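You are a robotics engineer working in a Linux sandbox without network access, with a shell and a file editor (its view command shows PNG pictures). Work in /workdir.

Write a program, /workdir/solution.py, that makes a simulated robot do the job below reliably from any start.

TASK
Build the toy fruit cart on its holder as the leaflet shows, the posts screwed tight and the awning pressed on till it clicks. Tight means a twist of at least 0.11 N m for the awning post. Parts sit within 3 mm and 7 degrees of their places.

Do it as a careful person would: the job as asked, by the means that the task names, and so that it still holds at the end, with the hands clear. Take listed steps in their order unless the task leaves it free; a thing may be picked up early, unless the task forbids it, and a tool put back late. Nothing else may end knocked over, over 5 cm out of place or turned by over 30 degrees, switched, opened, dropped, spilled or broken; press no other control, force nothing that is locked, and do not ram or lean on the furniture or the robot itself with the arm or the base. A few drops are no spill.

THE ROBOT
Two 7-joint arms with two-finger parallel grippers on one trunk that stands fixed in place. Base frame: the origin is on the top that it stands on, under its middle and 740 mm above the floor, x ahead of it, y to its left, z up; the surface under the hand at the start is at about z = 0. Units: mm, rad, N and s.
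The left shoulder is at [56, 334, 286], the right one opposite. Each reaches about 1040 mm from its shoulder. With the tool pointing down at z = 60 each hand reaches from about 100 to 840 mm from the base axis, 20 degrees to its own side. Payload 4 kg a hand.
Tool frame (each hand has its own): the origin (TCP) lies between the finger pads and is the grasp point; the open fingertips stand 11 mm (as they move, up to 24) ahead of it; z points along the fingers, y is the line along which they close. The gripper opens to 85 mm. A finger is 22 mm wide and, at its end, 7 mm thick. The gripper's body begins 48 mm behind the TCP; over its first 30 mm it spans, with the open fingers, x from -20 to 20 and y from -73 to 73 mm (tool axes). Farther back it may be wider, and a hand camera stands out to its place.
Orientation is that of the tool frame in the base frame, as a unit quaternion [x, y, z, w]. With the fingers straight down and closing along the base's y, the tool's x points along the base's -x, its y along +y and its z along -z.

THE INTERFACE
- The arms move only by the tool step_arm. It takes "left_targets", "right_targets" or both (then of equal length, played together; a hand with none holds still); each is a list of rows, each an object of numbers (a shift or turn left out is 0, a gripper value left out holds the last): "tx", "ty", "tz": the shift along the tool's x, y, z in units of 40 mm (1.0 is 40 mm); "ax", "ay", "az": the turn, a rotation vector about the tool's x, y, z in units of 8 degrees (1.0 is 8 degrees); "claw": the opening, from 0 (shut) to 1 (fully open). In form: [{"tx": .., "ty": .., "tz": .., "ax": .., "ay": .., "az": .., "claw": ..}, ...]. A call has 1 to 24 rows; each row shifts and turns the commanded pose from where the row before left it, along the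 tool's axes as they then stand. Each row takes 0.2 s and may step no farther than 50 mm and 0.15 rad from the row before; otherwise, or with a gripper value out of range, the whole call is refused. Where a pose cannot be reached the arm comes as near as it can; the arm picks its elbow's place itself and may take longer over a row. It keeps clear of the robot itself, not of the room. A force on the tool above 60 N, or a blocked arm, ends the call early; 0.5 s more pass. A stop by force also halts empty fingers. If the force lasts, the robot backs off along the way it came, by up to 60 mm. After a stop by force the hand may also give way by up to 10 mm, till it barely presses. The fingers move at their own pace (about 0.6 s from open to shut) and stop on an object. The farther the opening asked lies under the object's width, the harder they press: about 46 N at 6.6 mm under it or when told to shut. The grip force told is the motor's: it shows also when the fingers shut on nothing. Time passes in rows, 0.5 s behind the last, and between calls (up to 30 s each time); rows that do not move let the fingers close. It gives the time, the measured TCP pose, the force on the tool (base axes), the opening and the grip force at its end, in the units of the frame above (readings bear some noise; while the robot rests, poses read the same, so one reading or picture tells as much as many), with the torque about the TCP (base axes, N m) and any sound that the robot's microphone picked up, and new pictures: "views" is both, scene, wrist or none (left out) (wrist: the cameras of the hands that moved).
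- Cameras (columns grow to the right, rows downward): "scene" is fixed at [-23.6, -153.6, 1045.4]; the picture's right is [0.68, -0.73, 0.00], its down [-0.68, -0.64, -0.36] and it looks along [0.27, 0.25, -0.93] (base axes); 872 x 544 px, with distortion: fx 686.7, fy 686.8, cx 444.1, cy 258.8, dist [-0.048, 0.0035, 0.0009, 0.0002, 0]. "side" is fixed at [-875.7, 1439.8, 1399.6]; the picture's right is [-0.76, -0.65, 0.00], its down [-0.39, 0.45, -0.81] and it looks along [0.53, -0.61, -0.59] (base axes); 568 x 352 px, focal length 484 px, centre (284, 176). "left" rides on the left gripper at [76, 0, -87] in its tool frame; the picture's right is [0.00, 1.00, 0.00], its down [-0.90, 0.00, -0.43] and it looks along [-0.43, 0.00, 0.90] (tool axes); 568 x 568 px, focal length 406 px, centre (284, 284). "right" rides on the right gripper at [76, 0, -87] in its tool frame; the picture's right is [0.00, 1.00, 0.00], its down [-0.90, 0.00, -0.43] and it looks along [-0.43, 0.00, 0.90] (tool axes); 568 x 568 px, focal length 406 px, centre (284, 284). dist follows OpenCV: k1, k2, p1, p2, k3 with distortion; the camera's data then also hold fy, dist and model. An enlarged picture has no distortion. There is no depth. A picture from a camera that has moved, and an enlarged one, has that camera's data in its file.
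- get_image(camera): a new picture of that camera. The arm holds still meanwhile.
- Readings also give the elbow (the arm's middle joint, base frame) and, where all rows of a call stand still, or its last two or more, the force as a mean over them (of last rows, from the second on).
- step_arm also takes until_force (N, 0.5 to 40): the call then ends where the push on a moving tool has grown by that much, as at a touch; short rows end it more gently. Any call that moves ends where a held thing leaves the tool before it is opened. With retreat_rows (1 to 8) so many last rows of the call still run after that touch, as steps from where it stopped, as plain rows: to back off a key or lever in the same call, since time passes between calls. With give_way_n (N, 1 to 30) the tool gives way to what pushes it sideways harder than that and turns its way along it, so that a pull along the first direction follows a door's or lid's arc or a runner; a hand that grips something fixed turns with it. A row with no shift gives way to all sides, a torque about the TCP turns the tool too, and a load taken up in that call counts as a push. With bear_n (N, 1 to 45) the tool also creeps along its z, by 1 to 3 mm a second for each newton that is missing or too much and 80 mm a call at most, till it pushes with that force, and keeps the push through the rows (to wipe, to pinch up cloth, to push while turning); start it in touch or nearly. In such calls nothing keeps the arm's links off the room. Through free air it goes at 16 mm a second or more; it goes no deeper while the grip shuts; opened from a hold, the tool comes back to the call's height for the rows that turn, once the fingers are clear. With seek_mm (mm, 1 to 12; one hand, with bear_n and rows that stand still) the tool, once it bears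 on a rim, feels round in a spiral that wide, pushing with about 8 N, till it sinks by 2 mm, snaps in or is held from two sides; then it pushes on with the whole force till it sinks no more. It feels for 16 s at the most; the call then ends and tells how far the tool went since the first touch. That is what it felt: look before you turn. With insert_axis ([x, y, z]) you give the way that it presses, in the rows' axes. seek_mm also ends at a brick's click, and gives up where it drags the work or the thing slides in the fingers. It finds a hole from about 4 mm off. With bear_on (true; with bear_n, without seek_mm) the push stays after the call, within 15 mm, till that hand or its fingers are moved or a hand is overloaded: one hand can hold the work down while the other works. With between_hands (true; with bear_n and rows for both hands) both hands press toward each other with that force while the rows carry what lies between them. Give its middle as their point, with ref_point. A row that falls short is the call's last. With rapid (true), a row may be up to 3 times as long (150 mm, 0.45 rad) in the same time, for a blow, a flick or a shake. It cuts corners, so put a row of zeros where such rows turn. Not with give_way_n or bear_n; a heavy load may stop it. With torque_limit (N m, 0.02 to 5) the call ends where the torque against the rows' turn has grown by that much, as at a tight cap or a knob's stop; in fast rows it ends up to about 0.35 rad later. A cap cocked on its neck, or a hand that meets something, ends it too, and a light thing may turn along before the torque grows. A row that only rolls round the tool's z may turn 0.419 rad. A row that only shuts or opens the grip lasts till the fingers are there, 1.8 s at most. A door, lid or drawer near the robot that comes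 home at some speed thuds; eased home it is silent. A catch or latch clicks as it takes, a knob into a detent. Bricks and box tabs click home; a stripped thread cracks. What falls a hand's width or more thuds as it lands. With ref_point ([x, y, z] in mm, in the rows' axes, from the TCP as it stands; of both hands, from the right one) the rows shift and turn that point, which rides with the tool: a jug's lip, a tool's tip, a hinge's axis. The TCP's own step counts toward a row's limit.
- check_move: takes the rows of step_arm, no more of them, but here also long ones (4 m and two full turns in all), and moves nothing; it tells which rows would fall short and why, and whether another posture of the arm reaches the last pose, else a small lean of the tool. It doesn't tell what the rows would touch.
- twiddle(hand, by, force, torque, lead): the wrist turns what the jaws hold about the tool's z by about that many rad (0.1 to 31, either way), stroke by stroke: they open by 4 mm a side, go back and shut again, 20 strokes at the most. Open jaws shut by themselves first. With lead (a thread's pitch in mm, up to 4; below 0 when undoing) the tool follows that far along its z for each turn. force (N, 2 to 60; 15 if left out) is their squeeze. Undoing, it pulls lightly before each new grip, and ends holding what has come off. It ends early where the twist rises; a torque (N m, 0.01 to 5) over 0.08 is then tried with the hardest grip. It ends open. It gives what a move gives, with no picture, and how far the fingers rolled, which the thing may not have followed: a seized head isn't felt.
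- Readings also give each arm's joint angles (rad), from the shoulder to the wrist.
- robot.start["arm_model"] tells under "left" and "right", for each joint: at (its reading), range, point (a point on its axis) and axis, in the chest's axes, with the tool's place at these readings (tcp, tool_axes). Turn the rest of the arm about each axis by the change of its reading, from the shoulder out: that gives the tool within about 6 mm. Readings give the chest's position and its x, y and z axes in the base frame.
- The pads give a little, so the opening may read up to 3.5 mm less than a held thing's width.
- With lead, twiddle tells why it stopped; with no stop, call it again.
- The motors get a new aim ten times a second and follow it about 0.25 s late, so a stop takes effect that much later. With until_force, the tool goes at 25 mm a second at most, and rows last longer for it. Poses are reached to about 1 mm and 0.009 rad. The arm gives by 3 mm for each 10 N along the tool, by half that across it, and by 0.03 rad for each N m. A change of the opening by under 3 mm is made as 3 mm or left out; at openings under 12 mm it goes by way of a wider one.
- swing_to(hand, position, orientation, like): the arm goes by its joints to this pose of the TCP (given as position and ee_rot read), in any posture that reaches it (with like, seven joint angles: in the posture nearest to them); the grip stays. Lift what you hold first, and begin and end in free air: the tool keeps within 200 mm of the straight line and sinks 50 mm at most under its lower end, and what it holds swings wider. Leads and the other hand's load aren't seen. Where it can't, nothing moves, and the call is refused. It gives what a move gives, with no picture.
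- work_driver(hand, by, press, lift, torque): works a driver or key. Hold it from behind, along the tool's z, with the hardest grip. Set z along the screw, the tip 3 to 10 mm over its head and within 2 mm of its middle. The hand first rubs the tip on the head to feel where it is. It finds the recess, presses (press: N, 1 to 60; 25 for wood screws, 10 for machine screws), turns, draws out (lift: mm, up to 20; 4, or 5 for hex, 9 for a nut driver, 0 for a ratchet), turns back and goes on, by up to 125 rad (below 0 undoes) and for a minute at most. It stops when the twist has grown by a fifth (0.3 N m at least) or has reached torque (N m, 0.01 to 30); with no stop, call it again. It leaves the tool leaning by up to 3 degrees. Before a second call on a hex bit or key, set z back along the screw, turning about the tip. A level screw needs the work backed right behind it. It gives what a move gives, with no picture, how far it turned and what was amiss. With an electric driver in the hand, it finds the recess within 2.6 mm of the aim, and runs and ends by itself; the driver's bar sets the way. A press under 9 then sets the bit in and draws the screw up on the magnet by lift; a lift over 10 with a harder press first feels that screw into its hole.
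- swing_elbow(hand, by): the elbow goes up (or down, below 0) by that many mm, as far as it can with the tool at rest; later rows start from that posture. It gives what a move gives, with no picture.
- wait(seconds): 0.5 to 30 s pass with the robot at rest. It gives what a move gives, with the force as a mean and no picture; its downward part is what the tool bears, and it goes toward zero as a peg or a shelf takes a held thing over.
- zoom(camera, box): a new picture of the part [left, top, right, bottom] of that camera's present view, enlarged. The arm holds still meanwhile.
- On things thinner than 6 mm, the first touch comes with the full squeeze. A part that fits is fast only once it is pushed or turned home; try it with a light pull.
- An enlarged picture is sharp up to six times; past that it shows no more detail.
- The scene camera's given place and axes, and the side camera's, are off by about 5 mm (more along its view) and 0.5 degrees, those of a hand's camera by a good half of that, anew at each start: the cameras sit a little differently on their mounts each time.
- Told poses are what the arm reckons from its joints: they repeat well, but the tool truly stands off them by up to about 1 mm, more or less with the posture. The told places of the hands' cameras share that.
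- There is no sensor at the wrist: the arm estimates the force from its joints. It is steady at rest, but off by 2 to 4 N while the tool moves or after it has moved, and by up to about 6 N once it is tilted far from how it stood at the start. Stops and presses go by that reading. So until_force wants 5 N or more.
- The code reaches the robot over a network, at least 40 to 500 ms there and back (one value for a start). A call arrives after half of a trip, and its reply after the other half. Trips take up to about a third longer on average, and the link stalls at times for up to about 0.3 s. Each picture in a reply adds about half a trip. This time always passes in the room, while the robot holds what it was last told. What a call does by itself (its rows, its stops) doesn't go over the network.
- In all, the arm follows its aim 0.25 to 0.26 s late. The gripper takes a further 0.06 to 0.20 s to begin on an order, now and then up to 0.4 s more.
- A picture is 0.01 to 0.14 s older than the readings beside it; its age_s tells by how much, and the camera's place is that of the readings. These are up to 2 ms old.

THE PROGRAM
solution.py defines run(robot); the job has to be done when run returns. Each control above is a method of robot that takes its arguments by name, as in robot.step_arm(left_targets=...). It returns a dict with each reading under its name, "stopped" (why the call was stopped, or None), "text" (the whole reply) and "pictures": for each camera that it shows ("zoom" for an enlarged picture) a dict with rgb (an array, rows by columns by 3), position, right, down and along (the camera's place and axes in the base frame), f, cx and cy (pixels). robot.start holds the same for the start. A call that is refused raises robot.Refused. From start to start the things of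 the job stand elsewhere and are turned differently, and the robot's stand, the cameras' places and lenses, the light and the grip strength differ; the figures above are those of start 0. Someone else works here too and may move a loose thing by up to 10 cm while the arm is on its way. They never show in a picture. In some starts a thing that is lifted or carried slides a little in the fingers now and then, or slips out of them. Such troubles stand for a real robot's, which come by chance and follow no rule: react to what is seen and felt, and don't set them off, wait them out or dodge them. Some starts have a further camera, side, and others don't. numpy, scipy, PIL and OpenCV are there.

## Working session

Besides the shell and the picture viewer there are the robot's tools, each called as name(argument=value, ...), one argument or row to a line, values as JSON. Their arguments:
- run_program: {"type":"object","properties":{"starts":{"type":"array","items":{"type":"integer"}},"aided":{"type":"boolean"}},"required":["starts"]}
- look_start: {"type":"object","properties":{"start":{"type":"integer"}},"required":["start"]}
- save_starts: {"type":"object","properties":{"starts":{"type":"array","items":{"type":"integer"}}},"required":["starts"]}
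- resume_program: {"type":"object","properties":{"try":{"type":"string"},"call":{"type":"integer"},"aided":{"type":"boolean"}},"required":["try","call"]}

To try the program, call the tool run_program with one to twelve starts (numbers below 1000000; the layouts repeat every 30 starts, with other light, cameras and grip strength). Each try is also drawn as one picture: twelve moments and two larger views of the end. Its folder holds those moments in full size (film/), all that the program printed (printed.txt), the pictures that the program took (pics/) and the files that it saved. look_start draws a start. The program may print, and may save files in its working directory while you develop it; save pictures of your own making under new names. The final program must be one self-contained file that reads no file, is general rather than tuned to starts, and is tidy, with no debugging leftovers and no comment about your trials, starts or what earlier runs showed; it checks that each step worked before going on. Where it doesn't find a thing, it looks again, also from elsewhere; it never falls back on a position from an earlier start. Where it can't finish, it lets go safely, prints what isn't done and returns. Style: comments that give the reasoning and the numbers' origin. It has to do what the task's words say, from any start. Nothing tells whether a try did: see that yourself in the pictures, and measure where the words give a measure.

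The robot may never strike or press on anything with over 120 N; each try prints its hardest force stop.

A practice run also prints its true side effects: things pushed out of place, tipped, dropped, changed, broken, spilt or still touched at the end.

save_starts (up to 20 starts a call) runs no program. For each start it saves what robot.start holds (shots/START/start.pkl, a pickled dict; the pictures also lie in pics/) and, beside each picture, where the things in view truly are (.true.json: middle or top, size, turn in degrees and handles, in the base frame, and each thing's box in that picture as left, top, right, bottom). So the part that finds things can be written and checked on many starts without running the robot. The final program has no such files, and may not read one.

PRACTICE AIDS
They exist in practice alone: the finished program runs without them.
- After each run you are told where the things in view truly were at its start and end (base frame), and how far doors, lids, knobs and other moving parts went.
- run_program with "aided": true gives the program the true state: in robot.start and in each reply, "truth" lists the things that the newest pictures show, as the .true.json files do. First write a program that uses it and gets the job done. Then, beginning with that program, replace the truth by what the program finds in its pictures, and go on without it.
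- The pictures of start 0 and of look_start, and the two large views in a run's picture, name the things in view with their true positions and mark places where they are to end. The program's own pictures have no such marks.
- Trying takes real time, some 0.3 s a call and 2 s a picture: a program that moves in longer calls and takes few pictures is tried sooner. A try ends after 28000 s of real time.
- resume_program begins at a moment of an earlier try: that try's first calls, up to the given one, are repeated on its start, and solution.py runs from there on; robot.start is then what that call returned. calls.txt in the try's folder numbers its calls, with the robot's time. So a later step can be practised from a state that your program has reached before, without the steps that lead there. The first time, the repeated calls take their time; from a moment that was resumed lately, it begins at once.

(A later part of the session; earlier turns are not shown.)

```bash
cd /workdir && sed -n 640,1255p solution.py | cut -c1-130 | head -c 29000
```

```text
    score: float        # how many edges of any kind match, and how closely: tells rival poses apart


def measure(shape, pose, views, others, sigma, reaches, axes=None):
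    """Fits a pose to the views.

    `sigma` tells how far the pose may be off, as shifts and turns in `axes` (else the base's axes,
    at the thing's middle). `reaches` are the search widths of the rounds. Where the first is wide, an
    edge is easily taken for its neighbour; so the three loosest ways to move are first tried out in full."""
    axes = shift(*carry(pose, shape.middle)) if axes is None else axes
    relative, x = inv(axes) @ pose, np.zeros(6)

    def place(x):
        return axes @ twist(x) @ relative

    for number, reach in enumerate(reaches):
        sets = [Edges(shape, place(x), view, others, reach) for view in views]
        if sum(edges.outline.sum() for edges in sets) < 15:
            return Fit(pose, 0, 0.0, 0.0)
        if number == 0 and reach > 4:
            loosest = np.argsort(np.multiply(sigma, np.repeat([1, math.radians(shape.radius / 2)], 3)))[3:]
            trials = np.zeros((21 ** 3, 6))
            trials[:, loosest] = list(product(np.linspace(-1.3, 1.3, 21), repeat=3))
            likely = np.exp(-0.05 * np.square(trials).sum(1))
            x = sigma * trials[np.argmax(likely * sum(edges.votes(place, sigma * trials) for edges in sets))]
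        else:
            x = least_squares(lambda x: np.concatenate([edges.misses(place(x)) for edges in sets]),
                              edge_weights(sets), max(0.3, reach / 3), sigma, x)
    shown = np.concatenate([edges.borne_out(place(x)) for edges in sets])
    return Fit(place(x), shown.sum(), shown.mean(), sum(edges.closeness(place(x)).sum() for edges in sets))


def calibrate(shape, pose, views, others):
    """Finds how a hand's camera truly sits, from views of one thing on the table from several sides and heights.

    The mount's error turns with the hand while the thing stays, which tells the two apart.
    Corrects the views' cameras. Returns the correction, in the camera's axes, and the thing's pose."""
    told, x = [view.camera for view in views], np.zeros(12)

    def arrange(x):
        for view, camera in zip(views, told):
            view.camera = camera @ twist(x[:6])
        return pose @ twist(x[6:])

    def misses(x):
        place = arrange(x)
        return np.concatenate([edges.misses(place) for edges in sets])

    # At first each view finds the thing by itself, as they do not agree yet.
    places = [measure(shape, pose, [view], others, (14, 14, 10, 0.3, 0.3, 1), (22, 3, 1.5, 1)).pose for view in views]
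    sigma = (3, 3, 5, 0.3, 0.3, 0.3) + (20, 20, 0.1, 0.03, 0.03, 10)       # of the mount, and of a thing on the table
    for reach in (3, 2, 1):
        sets = [Edges(shape, place, view, others, reach) for view, place in zip(views, places)]
        for tolerance in (reach, reach / 3):
            x = least_squares(misses, edge_weights(sets), tolerance, sigma, x)
        places = [arrange(x)] * len(views)
    return twist(x[:6]), arrange(x)


def lettering(view, pose):
    """How much fine white print shows on the holder's plate at -x, where it should say "< HANDLE"."""
    plate = np.stack(np.meshgrid(np.arange(-95, -42, 0.5), np.arange(-19, 19, 0.5), [4.0]), -1)[:, :, 0]
    pale = view.sample(view.rgb, view.project(carry(pose, plate))).min(-1)
    return cv2.morphologyEx(pale, cv2.MORPH_TOPHAT, np.ones((9, 9))).mean()


# ---------------------------------------------------------------- searching the table

def resting(shape, attitude=turn()):
    """The pose in which a shape rests on the table, turned like this, its middle over the origin."""
    return shift(*-carry(attitude, shape.middle)[:2], -bottom(shape, attitude)) @ attitude


def probes(shape, pose):
    """Points just under the painted skin with their paints, and points on the table round its foot."""
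    step = max(2.0, shape.radius / 25)
    line = np.arange(-shape.radius - 7 * step, shape.radius + 7 * step, step)
    grid = np.stack(np.meshgrid(line, line, [0.0]), -1).reshape(-1, 3)
    middle, pick = carry(pose, shape.middle), np.random.default_rng(0).permutation
    inner, paints, foot = [], [], []
    for way, count in (((0.6, 0, 1), 20), ((-0.6, 0, 1), 20), ((0, 0.6, 1), 20), ((0, -0.6, 1), 20), ((0, 0, 1), 50)):
        eye = middle + 1e4 * np.array(way)
        rays = unit(grid + middle - eye)
        far, paint = cast_all([(shape, pose)], eye, rays)
        hit = pick(np.flatnonzero(~np.isin(paint, ("", "steel", "crate"))))
        points = eye + rays[hit] * (far[hit, None] + 1.5)
        inner.append(points[:count])
        paints.append(paint[hit[:count]])
        foot.append(points[points[:, 2] < 50])
    beside = cKDTree(grid[np.isfinite(far), :2]).query(grid[:, :2])[0] > 2.5 * step
    close = cKDTree(np.vstack(foot)[:, :2]).query(grid[:, :2])[0] < 5 * step
    return np.vstack(inner), np.concatenate(paints), pick(grid[beside & close])[:60]


class Search:
    """Rates places for a shape in one resting pose: its paints should show on it and not around it."""

    def __init__(self, shape, rest, views, frees):
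        self.rest, self.views, self.frees = rest, views, frees
        self.inner, self.paints, self.outer = probes(shape, rest)
        corners, diagonals = carry(rest, shape.corners), np.array(list(product(BOTH, BOTH, [0])))
        self.extremes = 0.75 * corners[(corners @ diagonals.T).argmax(0)]
        names, counts = np.unique(self.paints, return_counts=True)
        self.main = names[counts.argmax()]
        self.maps = [{name: cv2.GaussianBlur(view.grid_shares @ colours_of(name) * free, (0, 0), 0.7) for name in names}
                     for view, free in zip(views, frees)]

    @staticmethod
    def spread(points, places):
        """The points as they would lie for each row of x, y, yaw."""
        cos, sin = np.cos(np.radians(places[:, 2:])), np.sin(np.radians(places[:, 2:]))
        x, y, z = points.T
        return np.stack([places[:, :1] + cos * x - sin * y, places[:, 1:2] + sin * x + cos * y, z + 0 * cos], -1)

    def rate(self, places):
        """A rating up to 1 for each view and each place."""
        world, ratings = self.spread(np.vstack([self.inner, self.outer]), places), []
        for view, maps, free in zip(self.views, self.maps, self.frees):
            inner, outer = np.split(view.project(world) / 3, [len(self.inner)], axis=1)
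            right = sum(view.sample(image, inner[:, self.paints == name]).sum(1) for name, image in maps.items())
            wrong = view.sample(free, inner).sum(1) - right
            ratings.append((right - 0.7 * wrong) / len(self.inner) - 0.7 * view.sample(maps[self.main], outer).mean(1))
        return np.array(ratings)

    def total(self, places):
        """A view in which something unknown stands before the thing must not outvote the others."""
        return np.maximum(self.rate(places), 0).sum(0)

    def best(self, allowed, count, yaws, cell):
        """The best few poses with their ratings, among those whose every point allowed(points) lets through."""
        level = self.inner[:, 2].mean()
        seeds = np.vstack([view.on_level(view.grid[maps[self.main] > 0.5], level)
                           for view, maps in zip(self.views, self.maps)])
        cells = np.unique((seeds[allowed(seeds), :2] / cell).round(), axis=0)
        cells = np.unique(np.vstack([cells + step for step in ((0, 0), (1, 0), (-1, 0), (0, 1), (0, -1))]), axis=0)
        places = np.vstack([np.c_[cells * cell, np.full(len(cells), yaw)] for yaw in yaws])
        places = places[allowed(self.spread(self.extremes, places)).all(1)]
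        if not len(places):
            return []
        total = np.concatenate([self.total(rows) for rows in np.array_split(places, 1 + len(places) // 2000)])
        moves, found = np.array(list(product(range(-2, 3), repeat=3))), []
        while len(found) < count and total.max() > 0.1:
            place = places[total.argmax()]
            total[norm(places[:, :2] - place[:2], axis=1) < 2.5 * cell] = 0
            for fine in (0.4, 0.15):
                rows = place + moves * fine * (cell, cell, 15)
                place = rows[self.total(rows).argmax()]
            found.append((shift(*place[:2]) @ turn(z=place[2]) @ self.rest, self.rate(place[None])[:, 0]))
        return found


# ---------------------------------------------------------------- searching for what has fallen

def sphere(count):
    """So many evenly spread directions."""
    k = np.arange(count)
    z, around = 1 - (2 * k + 1) / count, k * math.pi * (3 - math.sqrt(5))
    return np.c_[np.sqrt(1 - z * z) * np.cos(around), np.sqrt(1 - z * z) * np.sin(around), z]


WAYS = sphere(150)


@lru_cache(maxsize=None)
def silhouettes(shape):
    """The shape from each of WAYS: 40 points on it, their paints, and 40 points just beside it; about its middle."""
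    step, random = shape.radius / 26, np.random.default_rng(0)
    grid = step * np.array(list(product(range(-32, 33), range(-32, 33), [0])))
    points, paints = [], []
    for way in WAYS:
        eye = 1e4 * way
        rays = unit(Rotation.align_vectors([way], [(0, 0, 1)])[0].apply(grid) - eye)
        far, _, paint = shape.cast(eye + shape.middle, rays)
        hit = np.flatnonzero(np.isfinite(far))
        gap, nearest = cKDTree(grid[hit]).query(grid)
        on = random.choice(hit[paint[hit] != "steel"], 40)
        beside = random.choice(np.flatnonzero((gap > 1.2 * step + 0.5) & (gap < 2.5 * step + 2)), 40)
        both = np.r_[on, beside]
        points.append(eye + rays[both] * far[hit[nearest[both]], None])
        paints.append(paint[on])
    return np.array(points, np.float32), np.array(paints)


class Tumbled:
    """Looks for a thing that lies any way up, on anything, in pictures from several sides."""

    def __init__(self, shape, views, others):
        self.shape, self.views, self.others = shape, views, others
        self.points, paints = silhouettes(shape)
        names, index = np.unique(paints, return_inverse=True)
        self.layers = np.c_[index.reshape(paints.shape), np.full(paints.shape, len(names))]
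        colours = np.max([colours_of(name, True) for name in names], 0)
        self.maps, self.depths, self.evidence = [], [], []
        for view in views:
            # A known thing may hide this one, or may be what shows its colours: such pixels have no say.
            eye, rays, size = view.camera[:3, 3], view.rays(view.grid.reshape(-1, 2)), view.grid.shape[:2]
            far, paint = cast_all(others + view.masks, eye, rays, 1.0)
            kinds, index = np.unique(paint, return_inverse=True)
            alike = np.array([colours @ colours_of(kind, True) > 0 for kind in kinds])[index].reshape(size)
            own = cv2.dilate(alike.astype(np.uint8), np.ones((3, 3))) == 0
            shares = view.grid_shares
            shown = np.minimum(shares @ colours, 1) * own
            on = [(np.minimum(shares @ colours_of(name, True), 1) + np.minimum(shares @ colours, 1))
                  * np.where(own, 1, 0.6) - 1 for name in names]
            layers = [cv2.GaussianBlur(np.float32(image), (0, 0), 0.7) for image in on + [-shown]]
            self.maps.append(np.stack(layers, -1))
            self.depths.append(far.reshape(size))
            self.evidence.append(shown)

    def lookup(self, number, points):
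        """The grid's row and column at which a view shows the points, and whether it can."""
        view = self.views[number]
        pixels = view.project(points)
        column, row = np.moveaxis(np.clip(pixels / 3, 0, np.array(view.grid.shape[1::-1]) - 1).astype(int), -1, 0)
        bare = norm(points - view.camera[:3, 3], axis=-1) < self.depths[number][row, column] + 4
        return row, column, view.inside(pixels) & bare

    def lump(self, near):
        """The middle of the thickest lump of space within 160 mm of `near` that shows the thing's colours, or None."""
        line = np.arange(-160, 161, 4)
        cells = np.stack(np.meshgrid(near[0] + line, near[1] + line, np.arange(2, 190, 4)), -1).reshape(-1, 3)
        votes = 0
        for number, shown in enumerate(self.evidence):
            row, column, open_view = self.lookup(number, cells)
            votes += (2 * shown[row, column] - 1) * open_view
        lump = cells[votes > 1.3]
        if len(lump) < 10:
            return None
        tree, some = cKDTree(lump), lump[::1 + len(lump) // 500]
        middle = some[tree.query_ball_point(some, 20, return_length=True).argmax()]
        for _ in range(3):
            middle = lump[tree.query_ball_point(middle, 1.2 * self.shape.radius)].mean(0)
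        return middle

    def rate(self, turns, places):
        """For each turn and place of the middle: its paints should show on it, and not beside it."""
        total = 0
        for number, view in enumerate(self.views):
            way = (np.einsum("nij,ni->nj", turns, view.camera[:3, 3] - places) @ WAYS.T).argmax(1)
            row, column, open_view = self.lookup(number, self.points[way] @ turns.swapaxes(1, 2) + places[:, None])
            total += 2 * (self.maps[number][row, column, self.layers[way]] * open_view).mean(1)
        return total / len(self.views)

    def anyhow(self, middle):
        """Fits in any attitude. Many guesses climb side by side, by ever smaller random steps, and the worse ones
        drop out. The edges then decide between the last few and their mirror images."""
        shape, random = self.shape, np.random.default_rng(0)
        hull = shape.corners[ConvexHull(shape.corners).vertices] - shape.middle
        turns = Rotation.random(6000, random_state=0).as_matrix()
        places = np.tile(middle, (6000, 1))
        worth = self.rate(turns, places)
        for count, size in zip((200, 150, 100, 70, 50, 35, 25, 15, 10), (1, 0.8, 0.65, 0.5, 0.4, 0.3, 0.2, 0.15, 0.1)):
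            best = np.repeat(np.argsort(-worth)[:count], 50)
            steps = size * random.normal(size=(len(best), 6)) * (np.arange(len(best)) % 50 > 0)[:, None]
            turns = Rotation.from_rotvec(0.25 * steps[:, :3]).as_matrix() @ turns[best]
            places = places[best] + (2 + shape.radius / 10) * steps[:, 3:]
            places[:, 2] = np.maximum(places[:, 2], -(turns[:, 2] @ hull.T).min(1))
            worth = self.rate(turns, places)
            best = 50 * np.arange(count) + worth.reshape(count, 50).argmax(1)
            turns, places, worth = turns[best], places[best], worth[best]
        poses = []
        for k in np.argsort(-worth):
            pose = shift(*places[k])
            pose[:3, :3] = turns[k]
            if len(poses) < 3 and all(distance(pose, other)[1] > 15 for other in poses):
                poses.append(pose)
        poses += [poses[0] @ flip for flip in (turn(x=180), turn(y=180), turn(z=180), turn(z=90))]
        return [measure(shape, pose @ shift(*-shape.middle), self.views, self.others, (4, 4, 4, 6, 6, 6), (4, 3, 2, 1))
                for pose in poses]

    def flat(self, middle, attitude):
        """Fits that rest on the table in this attitude: these are found even if half of the thing lies in the shade."""
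        rest, spots = resting(self.shape, attitude), middle[:2] + list(product(range(-24, 25, 4), repeat=2))
        places = np.c_[spots, np.full(len(spots), carry(rest, self.shape.middle)[2])]
        options = []
        for yaw in range(0, 360, 12):
            worth = self.rate(np.tile((turn(z=yaw) @ rest)[:3, :3], (len(places), 1, 1)), places)
            options.append((worth.max(), shift(*spots[worth.argmax()]) @ turn(z=yaw) @ rest))
        return [measure(self.shape, pose, self.views, self.others, (8, 8, 1, 2, 2, 10), (12, 3, 2, 1))
                for _, pose in sorted(options, key=lambda option: -option[0])[:3]]

    def fits(self, near, attitudes):
        middle = self.lump(near)
        if middle is None:
            return []
        return self.anyhow(middle) + [fit for attitude in attitudes for fit in self.flat(middle, attitude)]


# ---------------------------------------------------------------- an arm

class Trouble(Exception):
    """A step went otherwise than planned. It may be tried again."""


def camera_of(picture):
    camera = shift(*picture["position"])
    camera[:3, :3] = Rotation.from_matrix(np.c_[picture["right"], picture["down"], picture["along"]]).as_matrix()
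    return camera


class Arm:
    """One arm with its hand and camera. It is always used elbow up, in the upright plane through its base."""

    def __init__(self, robot, name):
        self.robot, self.name, self.side = robot, name, 1 if name == "left" else -1
        model = robot.start["arm_model"][name]
        joints = np.array(model["point"])
        self.shoulder = np.r_[joints[0, :2], joints[1, 2]] + robot.start["chest position"]
        self.upper, self.fore = norm(joints[3] - joints[1]), norm(joints[5] - joints[3])
        self.hand = norm(model["tcp"] - joints[5])
        self.limits = np.array(model["range"])
        self.ready = over(320, self.side * 190, 380, self.side * 90)    # in free air: the leaflet is 265 mm tall
        self.correction = np.eye(4)     # from the camera's told place to its true one
        self.hue = None                 # the table's, as the camera shows it
        self.held = None                # the thing in the fingers
        self.grip = None                # its pose in the tool frame
        self.held_width = 0.0
        self.read(robot.start)
        self.aim = self.pose            # where the motors' present orders take the tool, on average

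    def read(self, reply):
        self.pose = shift(*reply[self.name + "_position"])
        self.pose[:3, :3] = Rotation.from_quat(reply[self.name + "_ee_rot"]).as_matrix()
        self.opening = float(reply[self.name + "_gripper_width"])
        self.elbow = np.array(reply[self.name + "_elbow"])
        self.last_joint = math.degrees(reply[self.name + "_joint angles"][6])
        if self.held:
            self.held.pose = self.pose @ self.grip
        return reply

    def parts(self, pose, opening=None):
        """(shape, pose) of all that moves with the tool."""
        fingers = finger_shape(round(float(np.clip(self.opening if opening is None else opening, 0, 85))))
        return [(fingers, pose), (HAND_BODY, pose)] + ([(self.held.shape, pose @ self.grip)] if self.held else [])

    # -- reach

    def posture(self, pose):
        """The joint angles (rad) for a tool pose, or None where one is too near its limit."""
        wrist = pose[:3, 3] - self.hand * pose[:3, 2] - self.shoulder
        bearing = math.atan2(wrist[1], wrist[0])
        cosine = (wrist @ wrist - self.upper ** 2 - self.fore ** 2) / (2 * self.upper * self.fore)
        if not -1 < cosine < math.cos(0.36):        # an arm that is all but straight is clumsy
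            return None
        elbow = math.acos(cosine)
        shoulder = (math.atan2(norm(wrist[:2]), wrist[2])
                    - math.atan2(self.fore * math.sin(elbow), self.upper + self.fore * cosine))
        forearm = turn(z=math.degrees(bearing)) @ turn(y=math.degrees(shoulder + elbow))
        swivel, bend, roll = Rotation.from_matrix(forearm[:3, :3].T @ pose[:3, :3]).as_euler("ZYZ")
        angles = np.array([-self.side * bearing, shoulder, 0, elbow, self.side * swivel, bend,
                           self.side * roll % (2 * math.pi) - math.pi])
        margin = np.array([0.1, 0.1, 0, 0.06, 0.1, 0.08, 0.14])
        inside = np.all((angles > self.limits[:, 0] + margin) & (angles < self.limits[:, 1] - margin))
        return angles if inside and bend > 0.2 and abs(swivel) < 1.5 else None

    def forearm(self, pose):
        """Points along the forearm from the wrist to the elbow, or None for a tool pose out of reach."""
        angles = self.posture(pose)
        if angles is None:
            return None
        bearing, slope = np.degrees([-self.side * angles[0], angles[1]])
        elbow = self.shoulder + carry(turn(z=bearing) @ turn(y=slope), (0, 0, self.upper))
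        return np.linspace(carry(pose, (0, 0, -self.hand)), elbow, 9)

    def polar(self, pose):
        """The wrist's bearing, radius and height from the shoulder, and the tool's lean (2) and roll.

        Straight lines in these keep the wrist off the base and the last joint off its stop."""
        wrist = pose[:3, 3] - self.hand * pose[:3, 2] - self.shoulder
        bearing = math.degrees(math.atan2(wrist[1], wrist[0]))
        local = turn(z=-bearing) @ pose
        lean = unit(np.cross((0, 0, -1), local[:3, 2])) * angle_between((0, 0, -1), local[:3, 2])
        roll = heading(turn(*-lean) @ local @ inv(DOWN)) % 360
        return np.array([bearing, norm(wrist[:2]), wrist[2], lean[0], lean[1], roll])

    def from_polar(self, polar):
        bearing, radius, height, lean_x, lean_y, roll = polar
        return (shift(*self.shoulder) @ turn(z=bearing) @ shift(radius, 0, height) @ turn(lean_x, lean_y)
                @ turn(z=roll) @ DOWN @ shift(z=self.hand))

    def raised(self, pose, z):
        """The pose with its TCP at this height, drawn in where the arm is too short for that."""
        polar = self.polar(lifted(pose, z - pose[2, 3]))
        polar[1] = min(polar[1], math.sqrt(max((self.upper + self.fore - 17) ** 2 - polar[2] ** 2, 1)))
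        return self.from_polar(polar)

    def arc(self, start, goal):
        """Poses from start to goal, round the arm's base, each a row's length from the last."""
        a, b = self.polar(start), self.polar(goal)
        coarse = [self.from_polar(a + (b - a) * share) for share in np.linspace(0, 1, 9)]
        mm, degrees = 8 * np.max([distance(p, q) for p, q in zip(coarse, coarse[1:])], 0)
        count = math.ceil(max(mm / 36, degrees / 7.5, 1e-3))
        return [self.from_polar(a + (b - a) * (k + 1) / count) for k in range(count)]

    # -- moves

    def play(self, poses, opening=None, look=False, **options):
        """Moves through the poses, a row each, or more where a row's 50 mm and 0.15 rad would not do."""
        poses = [pose for a, b in zip([self.aim] + poses, poses) for pose in between(a, b, 48, 8.4)]
        rows = [dict(zip(("tx", "ty", "tz", "ax", "ay", "az"),
                         (untwist(inv(a) @ b) / (40, 40, 40, 8, 8, 8)).tolist()))
                for a, b in zip([self.aim] + poses, poses)]
        if opening is not None:
            rows[0]["claw"] = float(np.clip(opening / 85, 0, 1))
        if look:
            rows += [{"tx": 0.0}]       # lets the arm come to rest, as the picture is older than the readings
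        while True:
            some, rows = rows[:24], rows[24:]
            reply = self.read(self.robot.step_arm(**{self.name + "_targets": some}, **options,
                                                  views="wrist" if look and not rows else "none"))
            if reply["stopped"] or not rows:
                break
        # Rows are relative, so that errors would add up. But the joints stick, which scatters each
        # single reading by 0.3 mm: after a short move only a part of the miss is believed.
        missed = reply["stopped"] or "bear_n" in options or distance(poses[-1], self.pose)[0] > 2.5
        trust = 1.0 if missed else 0.8 if distance(self.aim, poses[-1])[0] > 50 else 0.4
        self.aim = poses[-1] @ twist(trust * untwist(inv(poses[-1]) @ self.pose))
        return reply

    def line(self, goal, step=20.0, **options):
        """Moves straight to the goal, in rows of at most `step` mm."""
        return self.play(between(self.aim, goal, step, 4), **options)

    def rise(self, by, step=20.0, **options):
        return self.line(lifted(self.aim, by), step, **options)

    def open_to(self, opening):
        return self.play([self.aim], opening)

    def order(self, control, **arguments):
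        """Uses one of the robot's own moves."""
        reply = self.read(control(hand=self.name, **arguments))
        self.aim = self.pose
        return reply

    def swing(self, goal):
        """Goes by the joints, which also brings the elbow back into the arm's plane."""
        self.order(self.robot.swing_to, position=goal[:3, 3].tolist(), like=self.posture(goal).tolist(),
                   orientation=Rotation.from_matrix(goal[:3, :3]).as_quat().tolist())

    def lift_elbow(self, slack=50):
        """Rows let the elbow drift sideways and down, where it would come near the leaflet, a wall or the mast."""
        forearm = self.forearm(self.pose)
        sag = 0 if forearm is None else forearm[-1, 2] - self.elbow[2]
        if sag > slack:
            self.order(self.robot.swing_elbow, by=float(sag))

    def unwind(self, goal, last_joint):
        """Rolls back to a pose with the fingers down, the way round that takes the last joint to where it was there."""
        rolled = self.side * (last_joint - self.last_joint)
        rolled += (heading(self.pose @ inv(goal)) - rolled + 180) % 360 - 180
        count = math.ceil(abs(rolled) / 7 + 1e-3)
        self.play([goal @ turn(z=rolled * ((k + 1) / count - 1)) for k in range(count)])
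        self.lift_elbow()

    def view(self, reply=None):
        """The hand's picture from this reply, or else a new one."""
        if not reply or self.name not in (reply.get("pictures") or {}):
            reply = self.robot.get_image(camera=self.name)
        picture = reply["pictures"][self.name]
        return View(picture, camera_of(picture) @ self.correction, self.parts(self.pose)[:1], self.hue)


# ---------------------------------------------------------------- what is where

# The things to find, in the order of the search: how many there are, and after how many degrees each looks the same.
# Large and plain things come first, as they hide or mimic the others.
INVENTORY = {"awning": (1, 180), "chassis": (1, 180), "wheels": (2, 180), "post": (2, 15), "handle": (1, 360),
             "purple": (1, 180), "orange": (1, 180), "green": (1, 180), "deck": (1, 180), "holder": (1, 180),
             "sign": (1, 180), "carton": (1, 180), "wheel rest": (1, 180), "sign rest": (1, 180)}
SCENERY = ("carton", "sign rest", "wheel rest")

# Turns about the upright after which a thing looks nearly the same, but would not fit.
NEAR_TWINS = {"chassis": 180, "purple": 90, "orange": 90, "green": 90}


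def standing(name):
    """The pose of a thing that stands the right way up at the origin; the sign stands in its rest."""
    return lifted(resting(SHAPES[name]), 4 * (name == "sign"))


class Thing:
    def __init__(self, name, pose):
        self.name, self.shape, self.pose = name, SHAPES[name], pose
        self.step = None        # the number of the leaflet's step, once it is fitted
        self.lost = False       # it is not where `pose` says, though probably near
        self.failures = []      # the holds that came to nothing where it now lies
        self.laid_at = []       # where it was put down before; if it has to move on, that spot was no good
        self.nudges = 0         # how often it was pushed back into line on the cart

    @property
    def middle(self):
        return carry(self.pose, self.shape.middle)

    @property
    def top(self):
        return carry(self.pose, self.shape.corners)[:, 2].max()

    @property
    def on_cart(self):
        return self.step is not None

    def put(self, pose):
        """Round things look the same when rolled. Their frames are kept so that one of their grips lies level."""
        if self.name == "wheels" and abs(pose[2, 1]) < 0.9:
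            pose = pose @ turn(y=math.degrees(math.atan2(pose[2, 0], pose[2, 2])))
        if self.name == "post" and tilt(pose) > 3:
            pose = pose @ turn(z=math.degrees(math.atan2(pose[2, 1], pose[2, 0])))
        self.pose, self.lost = pose, False


class World:
    def __init__(self, arms):
        self.things, self.walls = [], []
        self.low, self.high = np.array([-100.0, -750.0]), np.array([800.0, 750.0])      # the table's corners
        self.columns = {arm: shift(*arm.shoulder[:2]) for arm in arms}

    def named(self, name):
        return [thing for thing in self.things if thing.name == name]

    def seen(self, *without):
        """(shape, pose) of what may show in a picture."""
        return ([(thing.shape, thing.pose) for thing in self.things if thing not in without and not thing.lost]
                + [(MAST, np.eye(4))] + [(COLUMN, pose) for pose in self.columns.values()])

    def obstacles(self, arm, *without):
        guards = [(COLUMN_GUARD, pose) for pose in self.columns.values()]
        parked = [(PARKED_ARM, pose) for other, pose in self.columns.items() if other is not arm]
        return self.seen(arm.held, *without) + guards + parked + self.walls

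    def on_table(self, points, margin=0.0):
        return np.all((points[..., :2] > self.low + margin) & (points[..., :2] < self.high - margin), axis=-1)

    def find_table(self, views):
        """The table is the largest patch of its brown. Walls may stand right at its far edge 
```

```bash
cd /workdir && cp solution.py final_v4.py && md5sum solution.py
```

```text
c818bb7d7d4f9aec8a98697b41d7218a  solution.py
```

run_program(
  starts=[369,370,371,372,373,374,375,376,377,378,379,380],
  aided=false,
)

```text
start 369: the program ran to its end; ended at 1033 s after 294 calls; force stops 0; side effects: none; picture: runs/070_start369/film.png
truly, at the start (base frame, mm): cart chassis middle [327.0, 303.0, 21.0], turned 98.0 degrees; wheel set middle [198.0, 120.0, 25.0], turned 33.0 degrees; wheel set middle [64.0, 124.0, 25.0], turned 104.0 degrees; pull handle middle [219.0, 297.0, 8.0], turned 171.0 degrees; cart deck middle [455.0, 19.0, 5.0], turned -94.0 degrees; purple fruit punnet middle [183.0, -334.0, 15.0], turned -116.0 degrees; orange fruit punnet middle [237.0, -32.0, 15.0], turned -33.0 degrees; green fruit punnet middle [131.0, -80.0, 15.0], turned 56.0 degrees; fruit sign middle [450.0, 169.0, 25.0], turned -76.0 degrees; awning post middle [378.0, -251.0, 55.0], turned -106.0 degrees; awning post middle [341.0, -303.0, 55.0], turned -51.0 degrees; striped awning middle [592.0, -212.0, 18.0], turned 111.0 degrees; wheel rest middle [425.0, 330.0, 15.0], turned -90.0 degrees; taped carton middle [650.0, 520.0, 55.0], turned -88.0 degrees; leaflet middle [619.0, 170.0, 133.0], turned -90.0 degrees; sign rest middle [450.0, 169.0, 7.0], turned -76.0 degrees
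truly, at the end (base frame, mm): cart chassis middle [345.0, 30.0, 37.0], turned -89.0 degrees; wheel set middle [345.0, 80.0, 30.0], turned -90.0 degrees; wheel set middle [346.0, -20.0, 30.0], turned 91.0 degrees; pull handle middle [343.0, 143.0, 28.0], turned -88.0 degrees; cart deck middle [345.0, 30.0, 42.0], turned 91.0 degrees; purple fruit punnet middle [345.0, 74.0, 57.0], turned 91.0 degrees; orange fruit punnet middle [346.0, 30.0, 57.0], turned -89.0 degrees; green fruit punnet middle [346.0, -14.0, 57.0], turned 91.0 degrees; fruit sign middle [345.0, 30.0, 170.0], turned -89.0 degrees; awning post middle [346.0, -50.0, 97.0], turned 137.0 degrees; awning post middle [344.0, 110.0, 97.0], turned 14.0 degrees; striped awning middle [345.0, 30.0, 145.0], turned -89.0 degrees
The cart is built.

start 370: the program ran to its end; ended at 1024 s after 303 calls; force stops 0; side effects: none; picture: runs/070_start370/film.png
truly, at the start (base frame, mm): cart chassis middle [243.0, 457.0, 21.0], turned 138.0 degrees; wheel set middle [398.0, 560.0, 25.0], turned 51.0 degrees; wheel set middle [262.0, 242.0, 25.0], turned 134.0 degrees; pull handle middle [208.0, -30.0, 8.0], turned 77.0 degrees; cart deck middle [396.0, 43.0, 5.0], turned -79.0 degrees; purple fruit punnet middle [174.0, 107.0, 15.0], turned -22.0 degrees; orange fruit punnet middle [201.0, -245.0, 15.0], turned -81.0 degrees; green fruit punnet middle [495.0, -84.0, 15.0], turned 17.0 degrees; fruit sign middle [406.0, 247.0, 25.0], turned -57.0 degrees; awning post middle [284.0, -193.0, 55.0], turned -76.0 degrees; awning post middle [469.0, -216.0, 55.0], turned -120.0 degrees; striped awning middle [518.0, -354.0, 18.0], turned -122.0 degrees; leaflet middle [565.0,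 208.0, 133.0], turned -91.0 degrees; sign rest middle [406.0, 247.0, 7.0], turned -57.0 degrees; wheel rest middle [375.0, 380.0, 15.0], turned -90.0 degrees; taped carton middle [600.0, 570.0, 55.0], turned -88.0 degrees
truly, at the end (base frame, mm): cart chassis middle [295.0, 80.0, 37.0], turned -90.0 degrees; wheel set middle [295.0, 130.0, 31.0], turned -90.0 degrees; wheel set middle [294.0, 29.0, 30.0], turned 90.0 degrees; pull handle middle [294.0, 193.0, 28.0], turned -90.0 degrees; cart deck middle [295.0, 80.0, 42.0], turned 90.0 degrees; purple fruit punnet middle [294.0, 123.0, 57.0], turned 90.0 degrees; orange fruit punnet middle [295.0, 80.0, 57.0], turned -90.0 degrees; green fruit punnet middle [294.0, 35.0, 57.0], turned 91.0 degrees; fruit sign middle [295.0, 79.0, 170.0], turned -90.0 degrees; awning post middle [295.0, 0.0, 97.0], turned -2.0 degrees; awning post middle [295.0, 160.0, 97.0], turned -47.0 degrees; striped awning middle [295.0, 80.0, 145.0], turned 90.0 degrees
The cart is built.

start 371: the program ran to its end; ended at 999 s after 326 calls; force stops 0; side effects: none; picture: runs/070_start371/film.png
truly, at the start (base frame, mm): cart chassis middle [325.0, 308.0, 21.0], turned -99.0 degrees; wheel set middle [181.0, 360.0, 25.0], turned -127.0 degrees; wheel set middle [455.0, 301.0, 26.0], turned -76.0 degrees; pull handle middle [187.0, 13.0, 8.0], turned -28.0 degrees; cart deck middle [465.0, 10.0, 5.0], turned -92.0 degrees; purple fruit punnet middle [570.0, -137.0, 15.0], turned -116.0 degrees; orange fruit punnet middle [399.0, -216.0, 15.0], turned 155.0 degrees; green fruit punnet middle [290.0, -129.0, 15.0], turned -58.0 degrees; fruit sign middle [458.0, 217.0, 25.0], turned -86.0 degrees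; awning post middle [304.0, -229.0, 55.0], turned -83.0 degrees; awning post middle [416.0, -280.0, 55.0], turned -57.0 degrees; striped awning middle [560.0, -339.0, 18.0], turned -24.0 degrees; leaflet middle [617.0, 155.0, 133.0], turned -90.0 degrees; sign rest middle [458.0, 217.0, 7.0], turned -86.0 degrees; wheel rest middle [446.0, 336.0, 15.0], turned -76.0 degrees
truly, at the end (base frame, mm): cart chassis middle [345.0, 30.0, 37.0], turned -90.0 degrees; wheel set middle [346.0, -20.0, 30.0], turned 91.0 degrees; wheel set middle [345.0, 80.0, 30.0], turned 91.0 degrees; pull handle middle [343.0, 143.0, 28.0], turned -90.0 degrees; cart deck middle [345.0, 30.0, 42.0], turned 90.0 degrees; purple fruit punnet middle [345.0, 74.0, 57.0], turned 90.0 degrees; orange fruit punnet middle [345.0, 31.0, 57.0], turned -89.0 degrees; green fruit punnet middle [346.0, -13.0, 57.0], turned -90.0 degrees; fruit sign middle [345.0, 30.0, 170.0], turned -90.0 degrees; awning post middle [344.0, 110.0, 97.0], turned -169.0 degrees; awning post middle [345.0, -50.0, 97.0], turned 36.0 degrees; striped awning middle [345.0, 30.0, 145.0], turned 90.0 degrees
Trouble: the fingers slid to a narrower part of the deck
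Trouble: the awning slipped out of the fingers
The cart is built.

start 372: the program ran to its end; ended at 961 s after 306 calls; force stops 0; side effects: none; picture: runs/070_start372/film.png
truly, at the start (base frame, mm): cart chassis middle [210.0, 18.0, 21.0], turned -83.0 degrees; wheel set middle [499.0, 487.0, 25.0], turned 87.0 degrees; wheel set middle [277.0, 362.0, 25.0], turned -136.0 degrees; pull handle middle [239.0, 211.0, 8.0], turned 83.0 degrees; cart deck middle [423.0, 3.0, 5.0], turned -87.0 degrees; purple fruit punnet middle [170.0, -134.0, 15.0], turned -40.0 degrees; orange fruit punnet middle [319.0, -231.0, 15.0], turned 58.0 degrees; green fruit punnet middle [407.0, -235.0, 15.0], turned 176.0 degrees; fruit sign middle [375.0, 215.0, 25.0], turned -100.0 degrees; awning post middle [449.0, -296.0, 55.0], turned -120.0 degrees; awning post middle [456.0, -237.0, 55.0], turned -86.0 degrees; striped awning middle [609.0, -260.0, 18.0], turned 112.0 degrees; sign rest middle [375.0, 215.0, 7.0], turned -100.0 degrees; leaflet middle [619.0, 170.0, 133.0], turned -90.0 degrees; wheel rest middle [425.0, 330.0, 15.0], turned -90.0 degrees
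truly, at the end (base frame, mm): cart chassis middle [345.0, 30.0, 37.0], turned -90.0 degrees; wheel set middle [346.0, 80.0, 30.0], turned -90.0 degrees; wheel set middle [345.0, -20.0, 30.0], turned -91.0 degrees; pull handle middle [345.0, 143.0, 28.0], turned -90.0 degrees; cart deck middle [344.0, 30.0, 42.0], turned 90.0 degrees; purple fruit punnet middle [345.0, 74.0, 57.0], turned 89.0 degrees; orange fruit punnet middle [345.0, 30.0, 57.0], turned 90.0 degrees; green fruit punnet middle [344.0, -15.0, 57.0], turned -90.0 degrees; fruit sign middle [345.0, 30.0, 170.0], turned -91.0 degrees; awning post middle [345.0, 110.0, 97.0], turned 96.0 degrees; awning post middle [344.0, -50.0, 97.0], turned 5.0 degrees; striped awning middle [345.0, 30.0, 145.0], turned -90.0 degrees
The cart is built.

start 373: the program ran to its end; ended at 1085 s after 313 calls; force stops 0; side effects: none; picture: runs/070_start373/film.png
truly, at the start (base frame, mm): cart chassis middle [182.0, 312.0, 21.0], turned -96.0 degrees; wheel set middle [-22.0, 208.0, 25.0], turned -160.0 degrees; wheel set middle [242.0, 66.0, 25.0], turned -70.0 degrees; pull handle middle [154.0, -59.0, 8.0], turned 5.0 degrees; cart deck middle [332.0, 17.0, 5.0], turned -92.0 degrees; purple fruit punnet middle [194.0, -139.0, 15.0], turned 80.0 degrees; orange fruit punnet middle [163.0, -366.0, 15.0], turned 122.0 degrees; green fruit punnet middle [242.0, -307.0, 15.0], turned -138.0 degrees; fruit sign middle [364.0, 197.0, 25.0], turned -84.0 degrees; awning post middle [278.0, -196.0, 55.0], turned -53.0 degrees; awning post middle [340.0, -374.0, 55.0], turned -73.0 degrees; striped awning middle [448.0, -239.0, 18.0], turned -172.0 degrees; leaflet middle [515.0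, 153.0, 133.0], turned -92.0 degrees; sign rest middle [364.0, 197.0, 7.0], turned -84.0 degrees
truly, at the end (base frame, mm): cart chassis middle [245.0, 30.0, 37.0], turned -90.0 degrees; wheel set middle [244.0, 80.0, 30.0], turned 90.0 degrees; wheel set middle [246.0, -20.0, 30.0], turned -90.0 degrees; pull handle middle [244.0, 143.0, 28.0], turned -90.0 degrees; cart deck middle [245.0, 30.0, 42.0], turned 90.0 degrees; purple fruit punnet middle [245.0, 74.0, 57.0], turned -90.0 degrees; orange fruit punnet middle [245.0, 30.0, 57.0], turned -90.0 degrees; green fruit punnet middle [245.0, -14.0, 57.0], turned 90.0 degrees; fruit sign middle [245.0, 30.0, 170.0], turned -89.0 degrees; awning post middle [245.0, 110.0, 97.0], turned -160.0 degrees; awning post middle [245.0, -50.0, 97.0], turned -9.0 degrees; striped awning middle [245.0, 30.0, 145.0], turned -90.0 degrees
The cart is built.

start 374: the program ran to its end; ended at 987 s after 307 calls; force stops 0; side effects: none; picture: runs/070_start374/film.png
truly, at the start (base frame, mm): cart chassis middle [311.0, 297.0, 21.0], turned -95.0 degrees; wheel set middle [332.0, 98.0, 27.0], turned -91.0 degrees; wheel set middle [426.0, 334.0, 26.0], turned -95.0 degrees; pull handle middle [184.0, 278.0, 8.0], turned -15.0 degrees; cart deck middle [445.0, 12.0, 5.0], turned -98.0 degrees; purple fruit punnet middle [282.0, -26.0, 15.0], turned -139.0 degrees; orange fruit punnet middle [524.0, -302.0, 15.0], turned -112.0 degrees; green fruit punnet middle [244.0, -266.0, 15.0], turned 180.0 degrees; fruit sign middle [424.0, 205.0, 25.0], turned -69.0 degrees; awning post middle [414.0, -299.0, 55.0], turned -100.0 degrees; awning post middle [339.0, -211.0, 55.0], turned -108.0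 degrees; striped awning middle [537.0, -198.0, 18.0], turned 174.0 degrees; leaflet middle [619.0, 170.0, 133.0], turned -90.0 degrees; sign rest middle [424.0, 205.0, 7.0], turned -69.0 degrees; wheel rest middle [429.0, 370.0, 15.0], turned -95.0 degrees
truly, at the end (base frame, mm): cart chassis middle [345.0, 30.0, 37.0], turned -89.0 degrees; wheel set middle [343.0, 80.0, 30.0], turned 91.0 degrees; wheel set middle [346.0, -20.0, 30.0], turned 91.0 degrees; pull handle middle [344.0, 143.0, 28.0], turned -91.0 degrees; cart deck middle [345.0, 30.0, 42.0], turned -89.0 degrees; purple fruit punnet middle [344.0, 74.0, 57.0], turned 91.0 degrees; orange fruit punnet middle [345.0, 30.0, 57.0], turned 91.0 degrees; green fruit punnet middle [346.0, -15.0, 57.0], turned -89.0 degrees; fruit sign middle [345.0, 30.0, 170.0], turned 91.0 degrees; awning post middle [346.0, -50.0, 97.0], turned -3.0 degrees; awning post middle [343.0, 110.0, 97.0], turned 163.0 degrees; striped awning middle [345.0, 30.0, 145.0], turned 91.0 degrees
The cart is built.

start 375: the program ran to its end; ended at 1191 s after 367 calls; force stops 0; side effects: none; picture: runs/070_start375/film.png
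truly, at the start (base frame, mm): cart chassis middle [225.0, 331.0, 21.0], turned -153.0 degrees; wheel set middle [441.0, 412.0, 25.0], turned 59.0 degrees; wheel set middle [309.0, 191.0, 25.0], turned -75.0 degrees; pull handle middle [167.0, 20.0, 8.0], turned 79.0 degrees; cart deck middle [424.0, -91.0, 5.0], turned -88.0 degrees; purple fruit punnet middle [325.0, -284.0, 15.0], turned 107.0 degrees; orange fruit punnet middle [124.0, -105.0, 15.0], turned 38.0 degrees; green fruit punnet middle [250.0, -24.0, 15.0], turned -57.0 degrees; fruit sign middle [447.0, 202.0, 25.0], turned -93.0 degrees; awning post middle [415.0, -282.0, 55.0], turned -113.0 degrees; awning post middle [407.0, -342.0, 55.0], turned -68.0 degrees; striped awning middle [577.0, -294.0, 18.0], turned 150.0 degrees; sign rest middle [447.0, 202.0, 7.0], turned -93.0 degrees; leaflet middle [613.0, 171.0, 133.0], turned -90.0 degrees; wheel rest middle [415.0, 335.0, 15.0], turned -90.0 degrees
truly, at the end (base frame, mm): cart chassis middle [345.0, 30.0, 37.0], turned -90.0 degrees; wheel set middle [346.0, -20.0, 30.0], turned 90.0 degrees; wheel set middle [345.0, 80.0, 30.0], turned -89.0 degrees; pull handle middle [344.0, 143.0, 28.0], turned -91.0 degrees; cart deck middle [345.0, 30.0, 42.0], turned -90.0 degrees; purple fruit punnet middle [344.0, 74.0, 57.0], turned 90.0 degrees; orange fruit punnet middle [345.0, 30.0, 57.0], turned -90.0 degrees; green fruit punnet middle [346.0, -14.0, 57.0], turned -90.0 degrees; fruit sign middle [345.0, 30.0, 170.0], turned 90.0 degrees; awning post middle [345.0, -50.0, 97.0], turned -25.0 degrees; awning post middle [344.0, 110.0, 97.0], turned 151.0 degrees; striped awning middle [345.0, 30.0, 145.0], turned -90.0 degrees
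Trouble: the purple slipped out of the fingers
Trouble: the purple slipped out of the fingers
The cart is built.

start 376: the program ran to its end; ended at 1089 s after 291 calls; force stops 0; side effects: none; picture: runs/070_start376/film.png
truly, at the start (base frame, mm): cart chassis middle [213.0, 239.0, 21.0], turned 157.0 degrees; wheel set middle [237.0, 95.0, 25.0], turned 167.0 degrees; wheel set middle [454.0, 213.0, 26.0], turned -106.0 degrees; pull handle middle [192.0, 108.0, 8.0], turned 57.0 degrees; cart deck middle [453.0, -59.0, 5.0], turned -92.0 degrees; purple fruit punnet middle [166.0, 6.0, 15.0], turned 42.0 degrees; orange fruit punnet middle [262.0, -163.0, 15.0], turned 118.0 degrees; green fruit punnet middle [283.0, -392.0, 15.0], turned 17.0 degrees; fruit sign middle [468.0, 88.0, 25.0], turned -85.0 degrees; awning post middle [395.0, -342.0, 55.0], turned -78.0 degrees; awning post middle [334.0, -478.0, 55.0], turned -115.0 degrees; striped awning middle [614.0, -302.0, 18.0], turned -45.0 degrees; leaflet middle [619.0, 70.0, 133.0], turned -90.0 degrees; sign rest middle [468.0, 88.0, 7.0], turned -85.0 degrees; wheel rest middle [464.0, 248.0, 15.0], turned -106.0 degrees; taped carton middle [650.0, 420.0, 55.0], turned -88.0 degrees
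truly, at the end (base frame, mm): wheel set middle [345.0, -19.0, 30.0], turned -90.0 degrees; wheel set middle [345.0, -119.0, 30.0], turned -90.0 degrees; pull handle middle [344.0, 44.0, 28.0], turned -89.0 degrees; cart deck middle [344.0, -70.0, 42.0], turned 90.0 degrees; purple fruit punnet middle [345.0, -25.0, 57.0], turned 90.0 degrees; orange fruit punnet middle [345.0, -70.0, 57.0], turned -90.0 degrees; green fruit punnet middle [345.0, -114.0, 57.0], turned 90.0 degrees; fruit sign middle [345.0, -69.0, 170.0], turned -90.0 degrees; awning post middle [345.0, 11.0, 97.0], turned -162.0 degrees; awning post middle [345.0, -149.0, 97.0], turned -26.0 degrees; striped awning middle [345.0, -69.0, 145.0], turned 90.0 degrees
Trouble: the orange slipped out of the fingers
The cart is built.

start 377: the program ran to its end; ended at 1035 s after 294 calls; force stops 0; side effects: none; picture: runs/070_start377/film.png
truly, at the start (base frame, mm): cart chassis middle [145.0, 140.0, 21.0], turned 94.0 degrees; wheel set middle [217.0, 409.0, 25.0], turned 140.0 degrees; wheel set middle [261.0, 273.0, 25.0], turned 160.0 degrees; pull handle middle [250.0, 66.0, 8.0], turned 20.0 degrees; cart deck middle [438.0, 34.0, 5.0], turned -84.0 degrees; purple fruit punnet middle [203.0, -99.0, 15.0], turned 47.0 degrees; orange fruit punnet middle [310.0, -230.0, 15.0], turned -101.0 degrees; green fruit punnet middle [222.0, -232.0, 15.0], turned -127.0 degrees; fruit sign middle [428.0, 209.0, 25.0], turned -87.0 degrees; awning post middle [306.0, -283.0, 55.0], turned -88.0 degrees; awning post middle [557.0, -346.0, 55.0], turned -123.0 degrees; striped awning middle [522.0, -189.0, 18.0], turned 111.0 degrees; leaflet middle [617.0, 163.0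, 133.0], turned -90.0 degrees; sign rest middle [428.0, 209.0, 7.0], turned -87.0 degrees; wheel rest middle [425.0, 330.0, 15.0], turned -90.0 degrees
truly, at the end (base frame, mm): cart chassis middle [345.0, 31.0, 37.0], turned -90.0 degrees; wheel set middle [345.0, -19.0, 30.0], turned 91.0 degrees; wheel set middle [345.0, 81.0, 30.0], turned -89.0 degrees; pull handle middle [345.0, 144.0, 28.0], turned -92.0 degrees; cart deck middle [345.0, 31.0, 42.0], turned 90.0 degrees; purple fruit punnet middle [345.0, 76.0, 57.0], turned 90.0 degrees; orange fruit punnet middle [346.0, 31.0, 57.0], turned -90.0 degrees; green fruit punnet middle [346.0, -13.0, 57.0], turned -90.0 degrees; fruit sign middle [345.0, 31.0, 170.0], turned 91.0 degrees; awning post middle [345.0, -49.0, 97.0], turned 9.0 degrees; awning post middle [345.0, 111.0, 97.0], turned -33.0 degrees; striped awning middle [345.0, 31.0, 145.0], turned -90.0 degrees
The cart is built.

start 378: the program ran to its end; ended at 1181 s after 319 calls; force stops 0; side effects: none; picture: runs/070_start378/film.png
truly, at the start (base frame, mm): cart chassis middle [230.0, 288.0, 21.0], turned -21.0 degrees; wheel set middle [425.0, 393.0, 25.0], turned -77.0 degrees; wheel set middle [319.0, 77.0, 25.0], turned 20.0 degrees; pull handle middle [308.0, -195.0, 8.0], turned 1.0 degrees; cart deck middle [422.0, -51.0, 5.0], turned -93.0 degrees; purple fruit punnet middle [68.0, -173.0, 15.0], turned -157.0 degrees; orange fruit punnet middle [178.0, -29.0, 15.0], turned 122.0 degrees; green fruit punnet middle [214.0, -377.0, 15.0], turned -50.0 degrees; fruit sign middle [416.0, 90.0, 25.0], turned -87.0 degrees; awning post middle [294.0, -402.0, 55.0], turned -75.0 degrees; awning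 post middle [359.0, -327.0, 55.0], turned -117.0 degrees; striped awning middle [507.0, -311.0, 18.0], turned 13.0 degrees; leaflet middle [569.0, 120.0, 133.0], turned -90.0 degrees; sign rest middle [416.0, 90.0, 7.0], turned -87.0 degrees; wheel rest middle [375.0, 280.0, 15.0], turned -90.0 degrees
truly, at the end (base frame, mm): cart chassis middle [295.0, -19.0, 37.0], turned -90.0 degrees; wheel set middle [295.0, -69.0, 30.0], turned -90.0 degrees; wheel set middle [295.0, 31.0, 30.0], turned 90.0 degrees; pull handle middle [295.0, 94.0, 28.0], turned -89.0 degrees; cart deck middle [296.0, -20.0, 42.0], turned -90.0 degrees; purple fruit punnet middle [296.0, 24.0, 57.0], turned -90.0 degrees; orange fruit punnet middle [296.0, -20.0, 57.0], turned 90.0 degrees; green fruit punnet middle [296.0, -64.0, 57.0], turned -90.0 degrees; fruit sign middle [295.0, -19.0, 170.0], turned -90.0 degrees; awning post middle [295.0, 61.0, 97.0], turned 171.0 degrees; awning post middle [295.0, -99.0, 97.0], turned -26.0 degrees; striped awning middle [295.0, -19.0, 145.0], turned 90.0 degrees
The cart is built.

start 379: the program ran to its end; ended at 1131 s after 315 calls; force stops 0; side effects: none; picture: runs/070_start379/film.png
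truly, at the start (base frame, mm): cart chassis middle [239.0, 291.0, 21.0], turned 72.0 degrees; wheel set middle [432.0, 268.0, 25.0], turned -14.0 degrees; wheel set middle [376.0, 12.0, 27.0], turned 82.0 degrees; pull handle middle [105.0, 37.0, 8.0], turned -129.0 degrees; cart deck middle [465.0, -90.0, 5.0], turned -92.0 degrees; purple fruit punnet middle [225.0, -307.0, 15.0], turned -141.0 degrees; orange fruit punnet middle [207.0, -28.0, 15.0], turned 108.0 degrees; green fruit punnet middle [515.0, -422.0, 15.0], turned -17.0 degrees; fruit sign middle [372.0, 165.0, 25.0], turned -113.0 degrees; awning post middle [444.0, -370.0, 55.0], turned -90.0 degrees; awning post middle [349.0, -398.0, 55.0], turned -53.0 degrees; striped awning middle [437.0, -258.0, 18.0], turned -173.0 degrees; leaflet middle [612.0, 47.0, 133.0], turned -90.0 degrees; wheel rest middle [467.0, 202.0, 15.0], turned -91.0 degrees; sign rest middle [372.0, 165.0, 7.0], turned -113.0 degrees
truly, at the end (base frame, mm): cart chassis middle [345.0, -70.0, 37.0], turned -89.0 degrees; wheel set middle [346.0, -120.0, 30.0], turned 91.0 degrees; wheel set middle [343.0, -20.0, 30.0], turned -89.0 degrees; pull handle middle [345.0, 43.0, 28.0], turned -92.0 degrees; cart deck middle [345.0, -70.0, 42.0], turned 90.0 degrees; purple fruit punnet middle [345.0, -27.0, 57.0], turned -90.0 degrees; orange fruit punnet middle [345.0, -70.0, 57.0], turned 91.0 degrees; green fruit punnet middle [345.0, -114.0, 57.0], turned -89.0 degrees; fruit sign middle [345.0, -70.0, 170.0], turned -89.0 degrees; awning post middle [344.0, 10.0, 97.0], turned 6.0 degrees; awning post middle [346.0, -150.0, 97.0], turned -139.0 degrees; striped awning middle [345.0, -70.0, 145.0], turned -89.0 degrees
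The cart is built.

start 380: the program ran to its end; ended at 978 s after 290 calls; force stops 0; side effects: none; picture: runs/070_start380/film.png
truly, at the start (base frame, mm): cart chassis middle [302.0, 328.0, 21.0], turned -93.0 degrees; wheel set middle [198.0, 331.0, 25.0], turned 129.0 degrees; wheel set middle [372.0, 141.0, 27.0], turned -30.0 degrees; pull handle middle [196.0, 38.0, 8.0], turned -174.0 degrees; cart deck middle [431.0, -59.0, 5.0], turned -83.0 degrees; purple fruit punnet middle [211.0, -51.0, 15.0], turned -23.0 degrees; orange fruit punnet middle [572.0, -132.0, 15.0], turned -175.0 degrees; green fruit punnet middle [294.0, -119.0, 15.0], turned 27.0 degrees; fruit sign middle [462.0, 133.0, 25.0], turned -110.0 degrees; awning post middle [331.0, -344.0, 55.0], turned -96.0 degrees; awning post middle [443.0, -287.0, 55.0], turned -105.0 degrees; striped awning middle [601.0, -298.0, 18.0], turned 132.0 degrees; leaflet middle [611.0, 157.0, 133.0], turned -90.0 degrees; sign rest middle [462.0, 133.0, 7.0], turned -110.0 degrees; wheel rest middle [425.0, 330.0, 15.0], turned -90.0 degrees
truly, at the end (base frame, mm): cart chassis middle [345.0, 30.0, 37.0], turned -90.0 degrees; wheel set middle [346.0, -20.0, 30.0], turned 90.0 degrees; wheel set middle [345.0, 80.0, 30.0], turned 90.0 degrees; pull handle middle [345.0, 143.0, 28.0], turned -89.0 degrees; cart deck middle [345.0, 31.0, 42.0], turned 90.0 degrees; purple fruit punnet middle [344.0, 75.0, 57.0], turned 90.0 degrees; orange fruit punnet middle [345.0, 31.0, 57.0], turned -90.0 degrees; green fruit punnet middle [345.0, -13.0, 57.0], turned 91.0 degrees; fruit sign middle [345.0, 30.0, 170.0], turned -90.0 degrees; awning post middle [345.0, -50.0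, 97.0], turned 159.0 degrees; awning post middle [345.0, 110.0, 97.0], turned 169.0 degrees; striped awning middle [345.0, 30.0, 145.0], turned -90.0 degrees
The cart is built.
```

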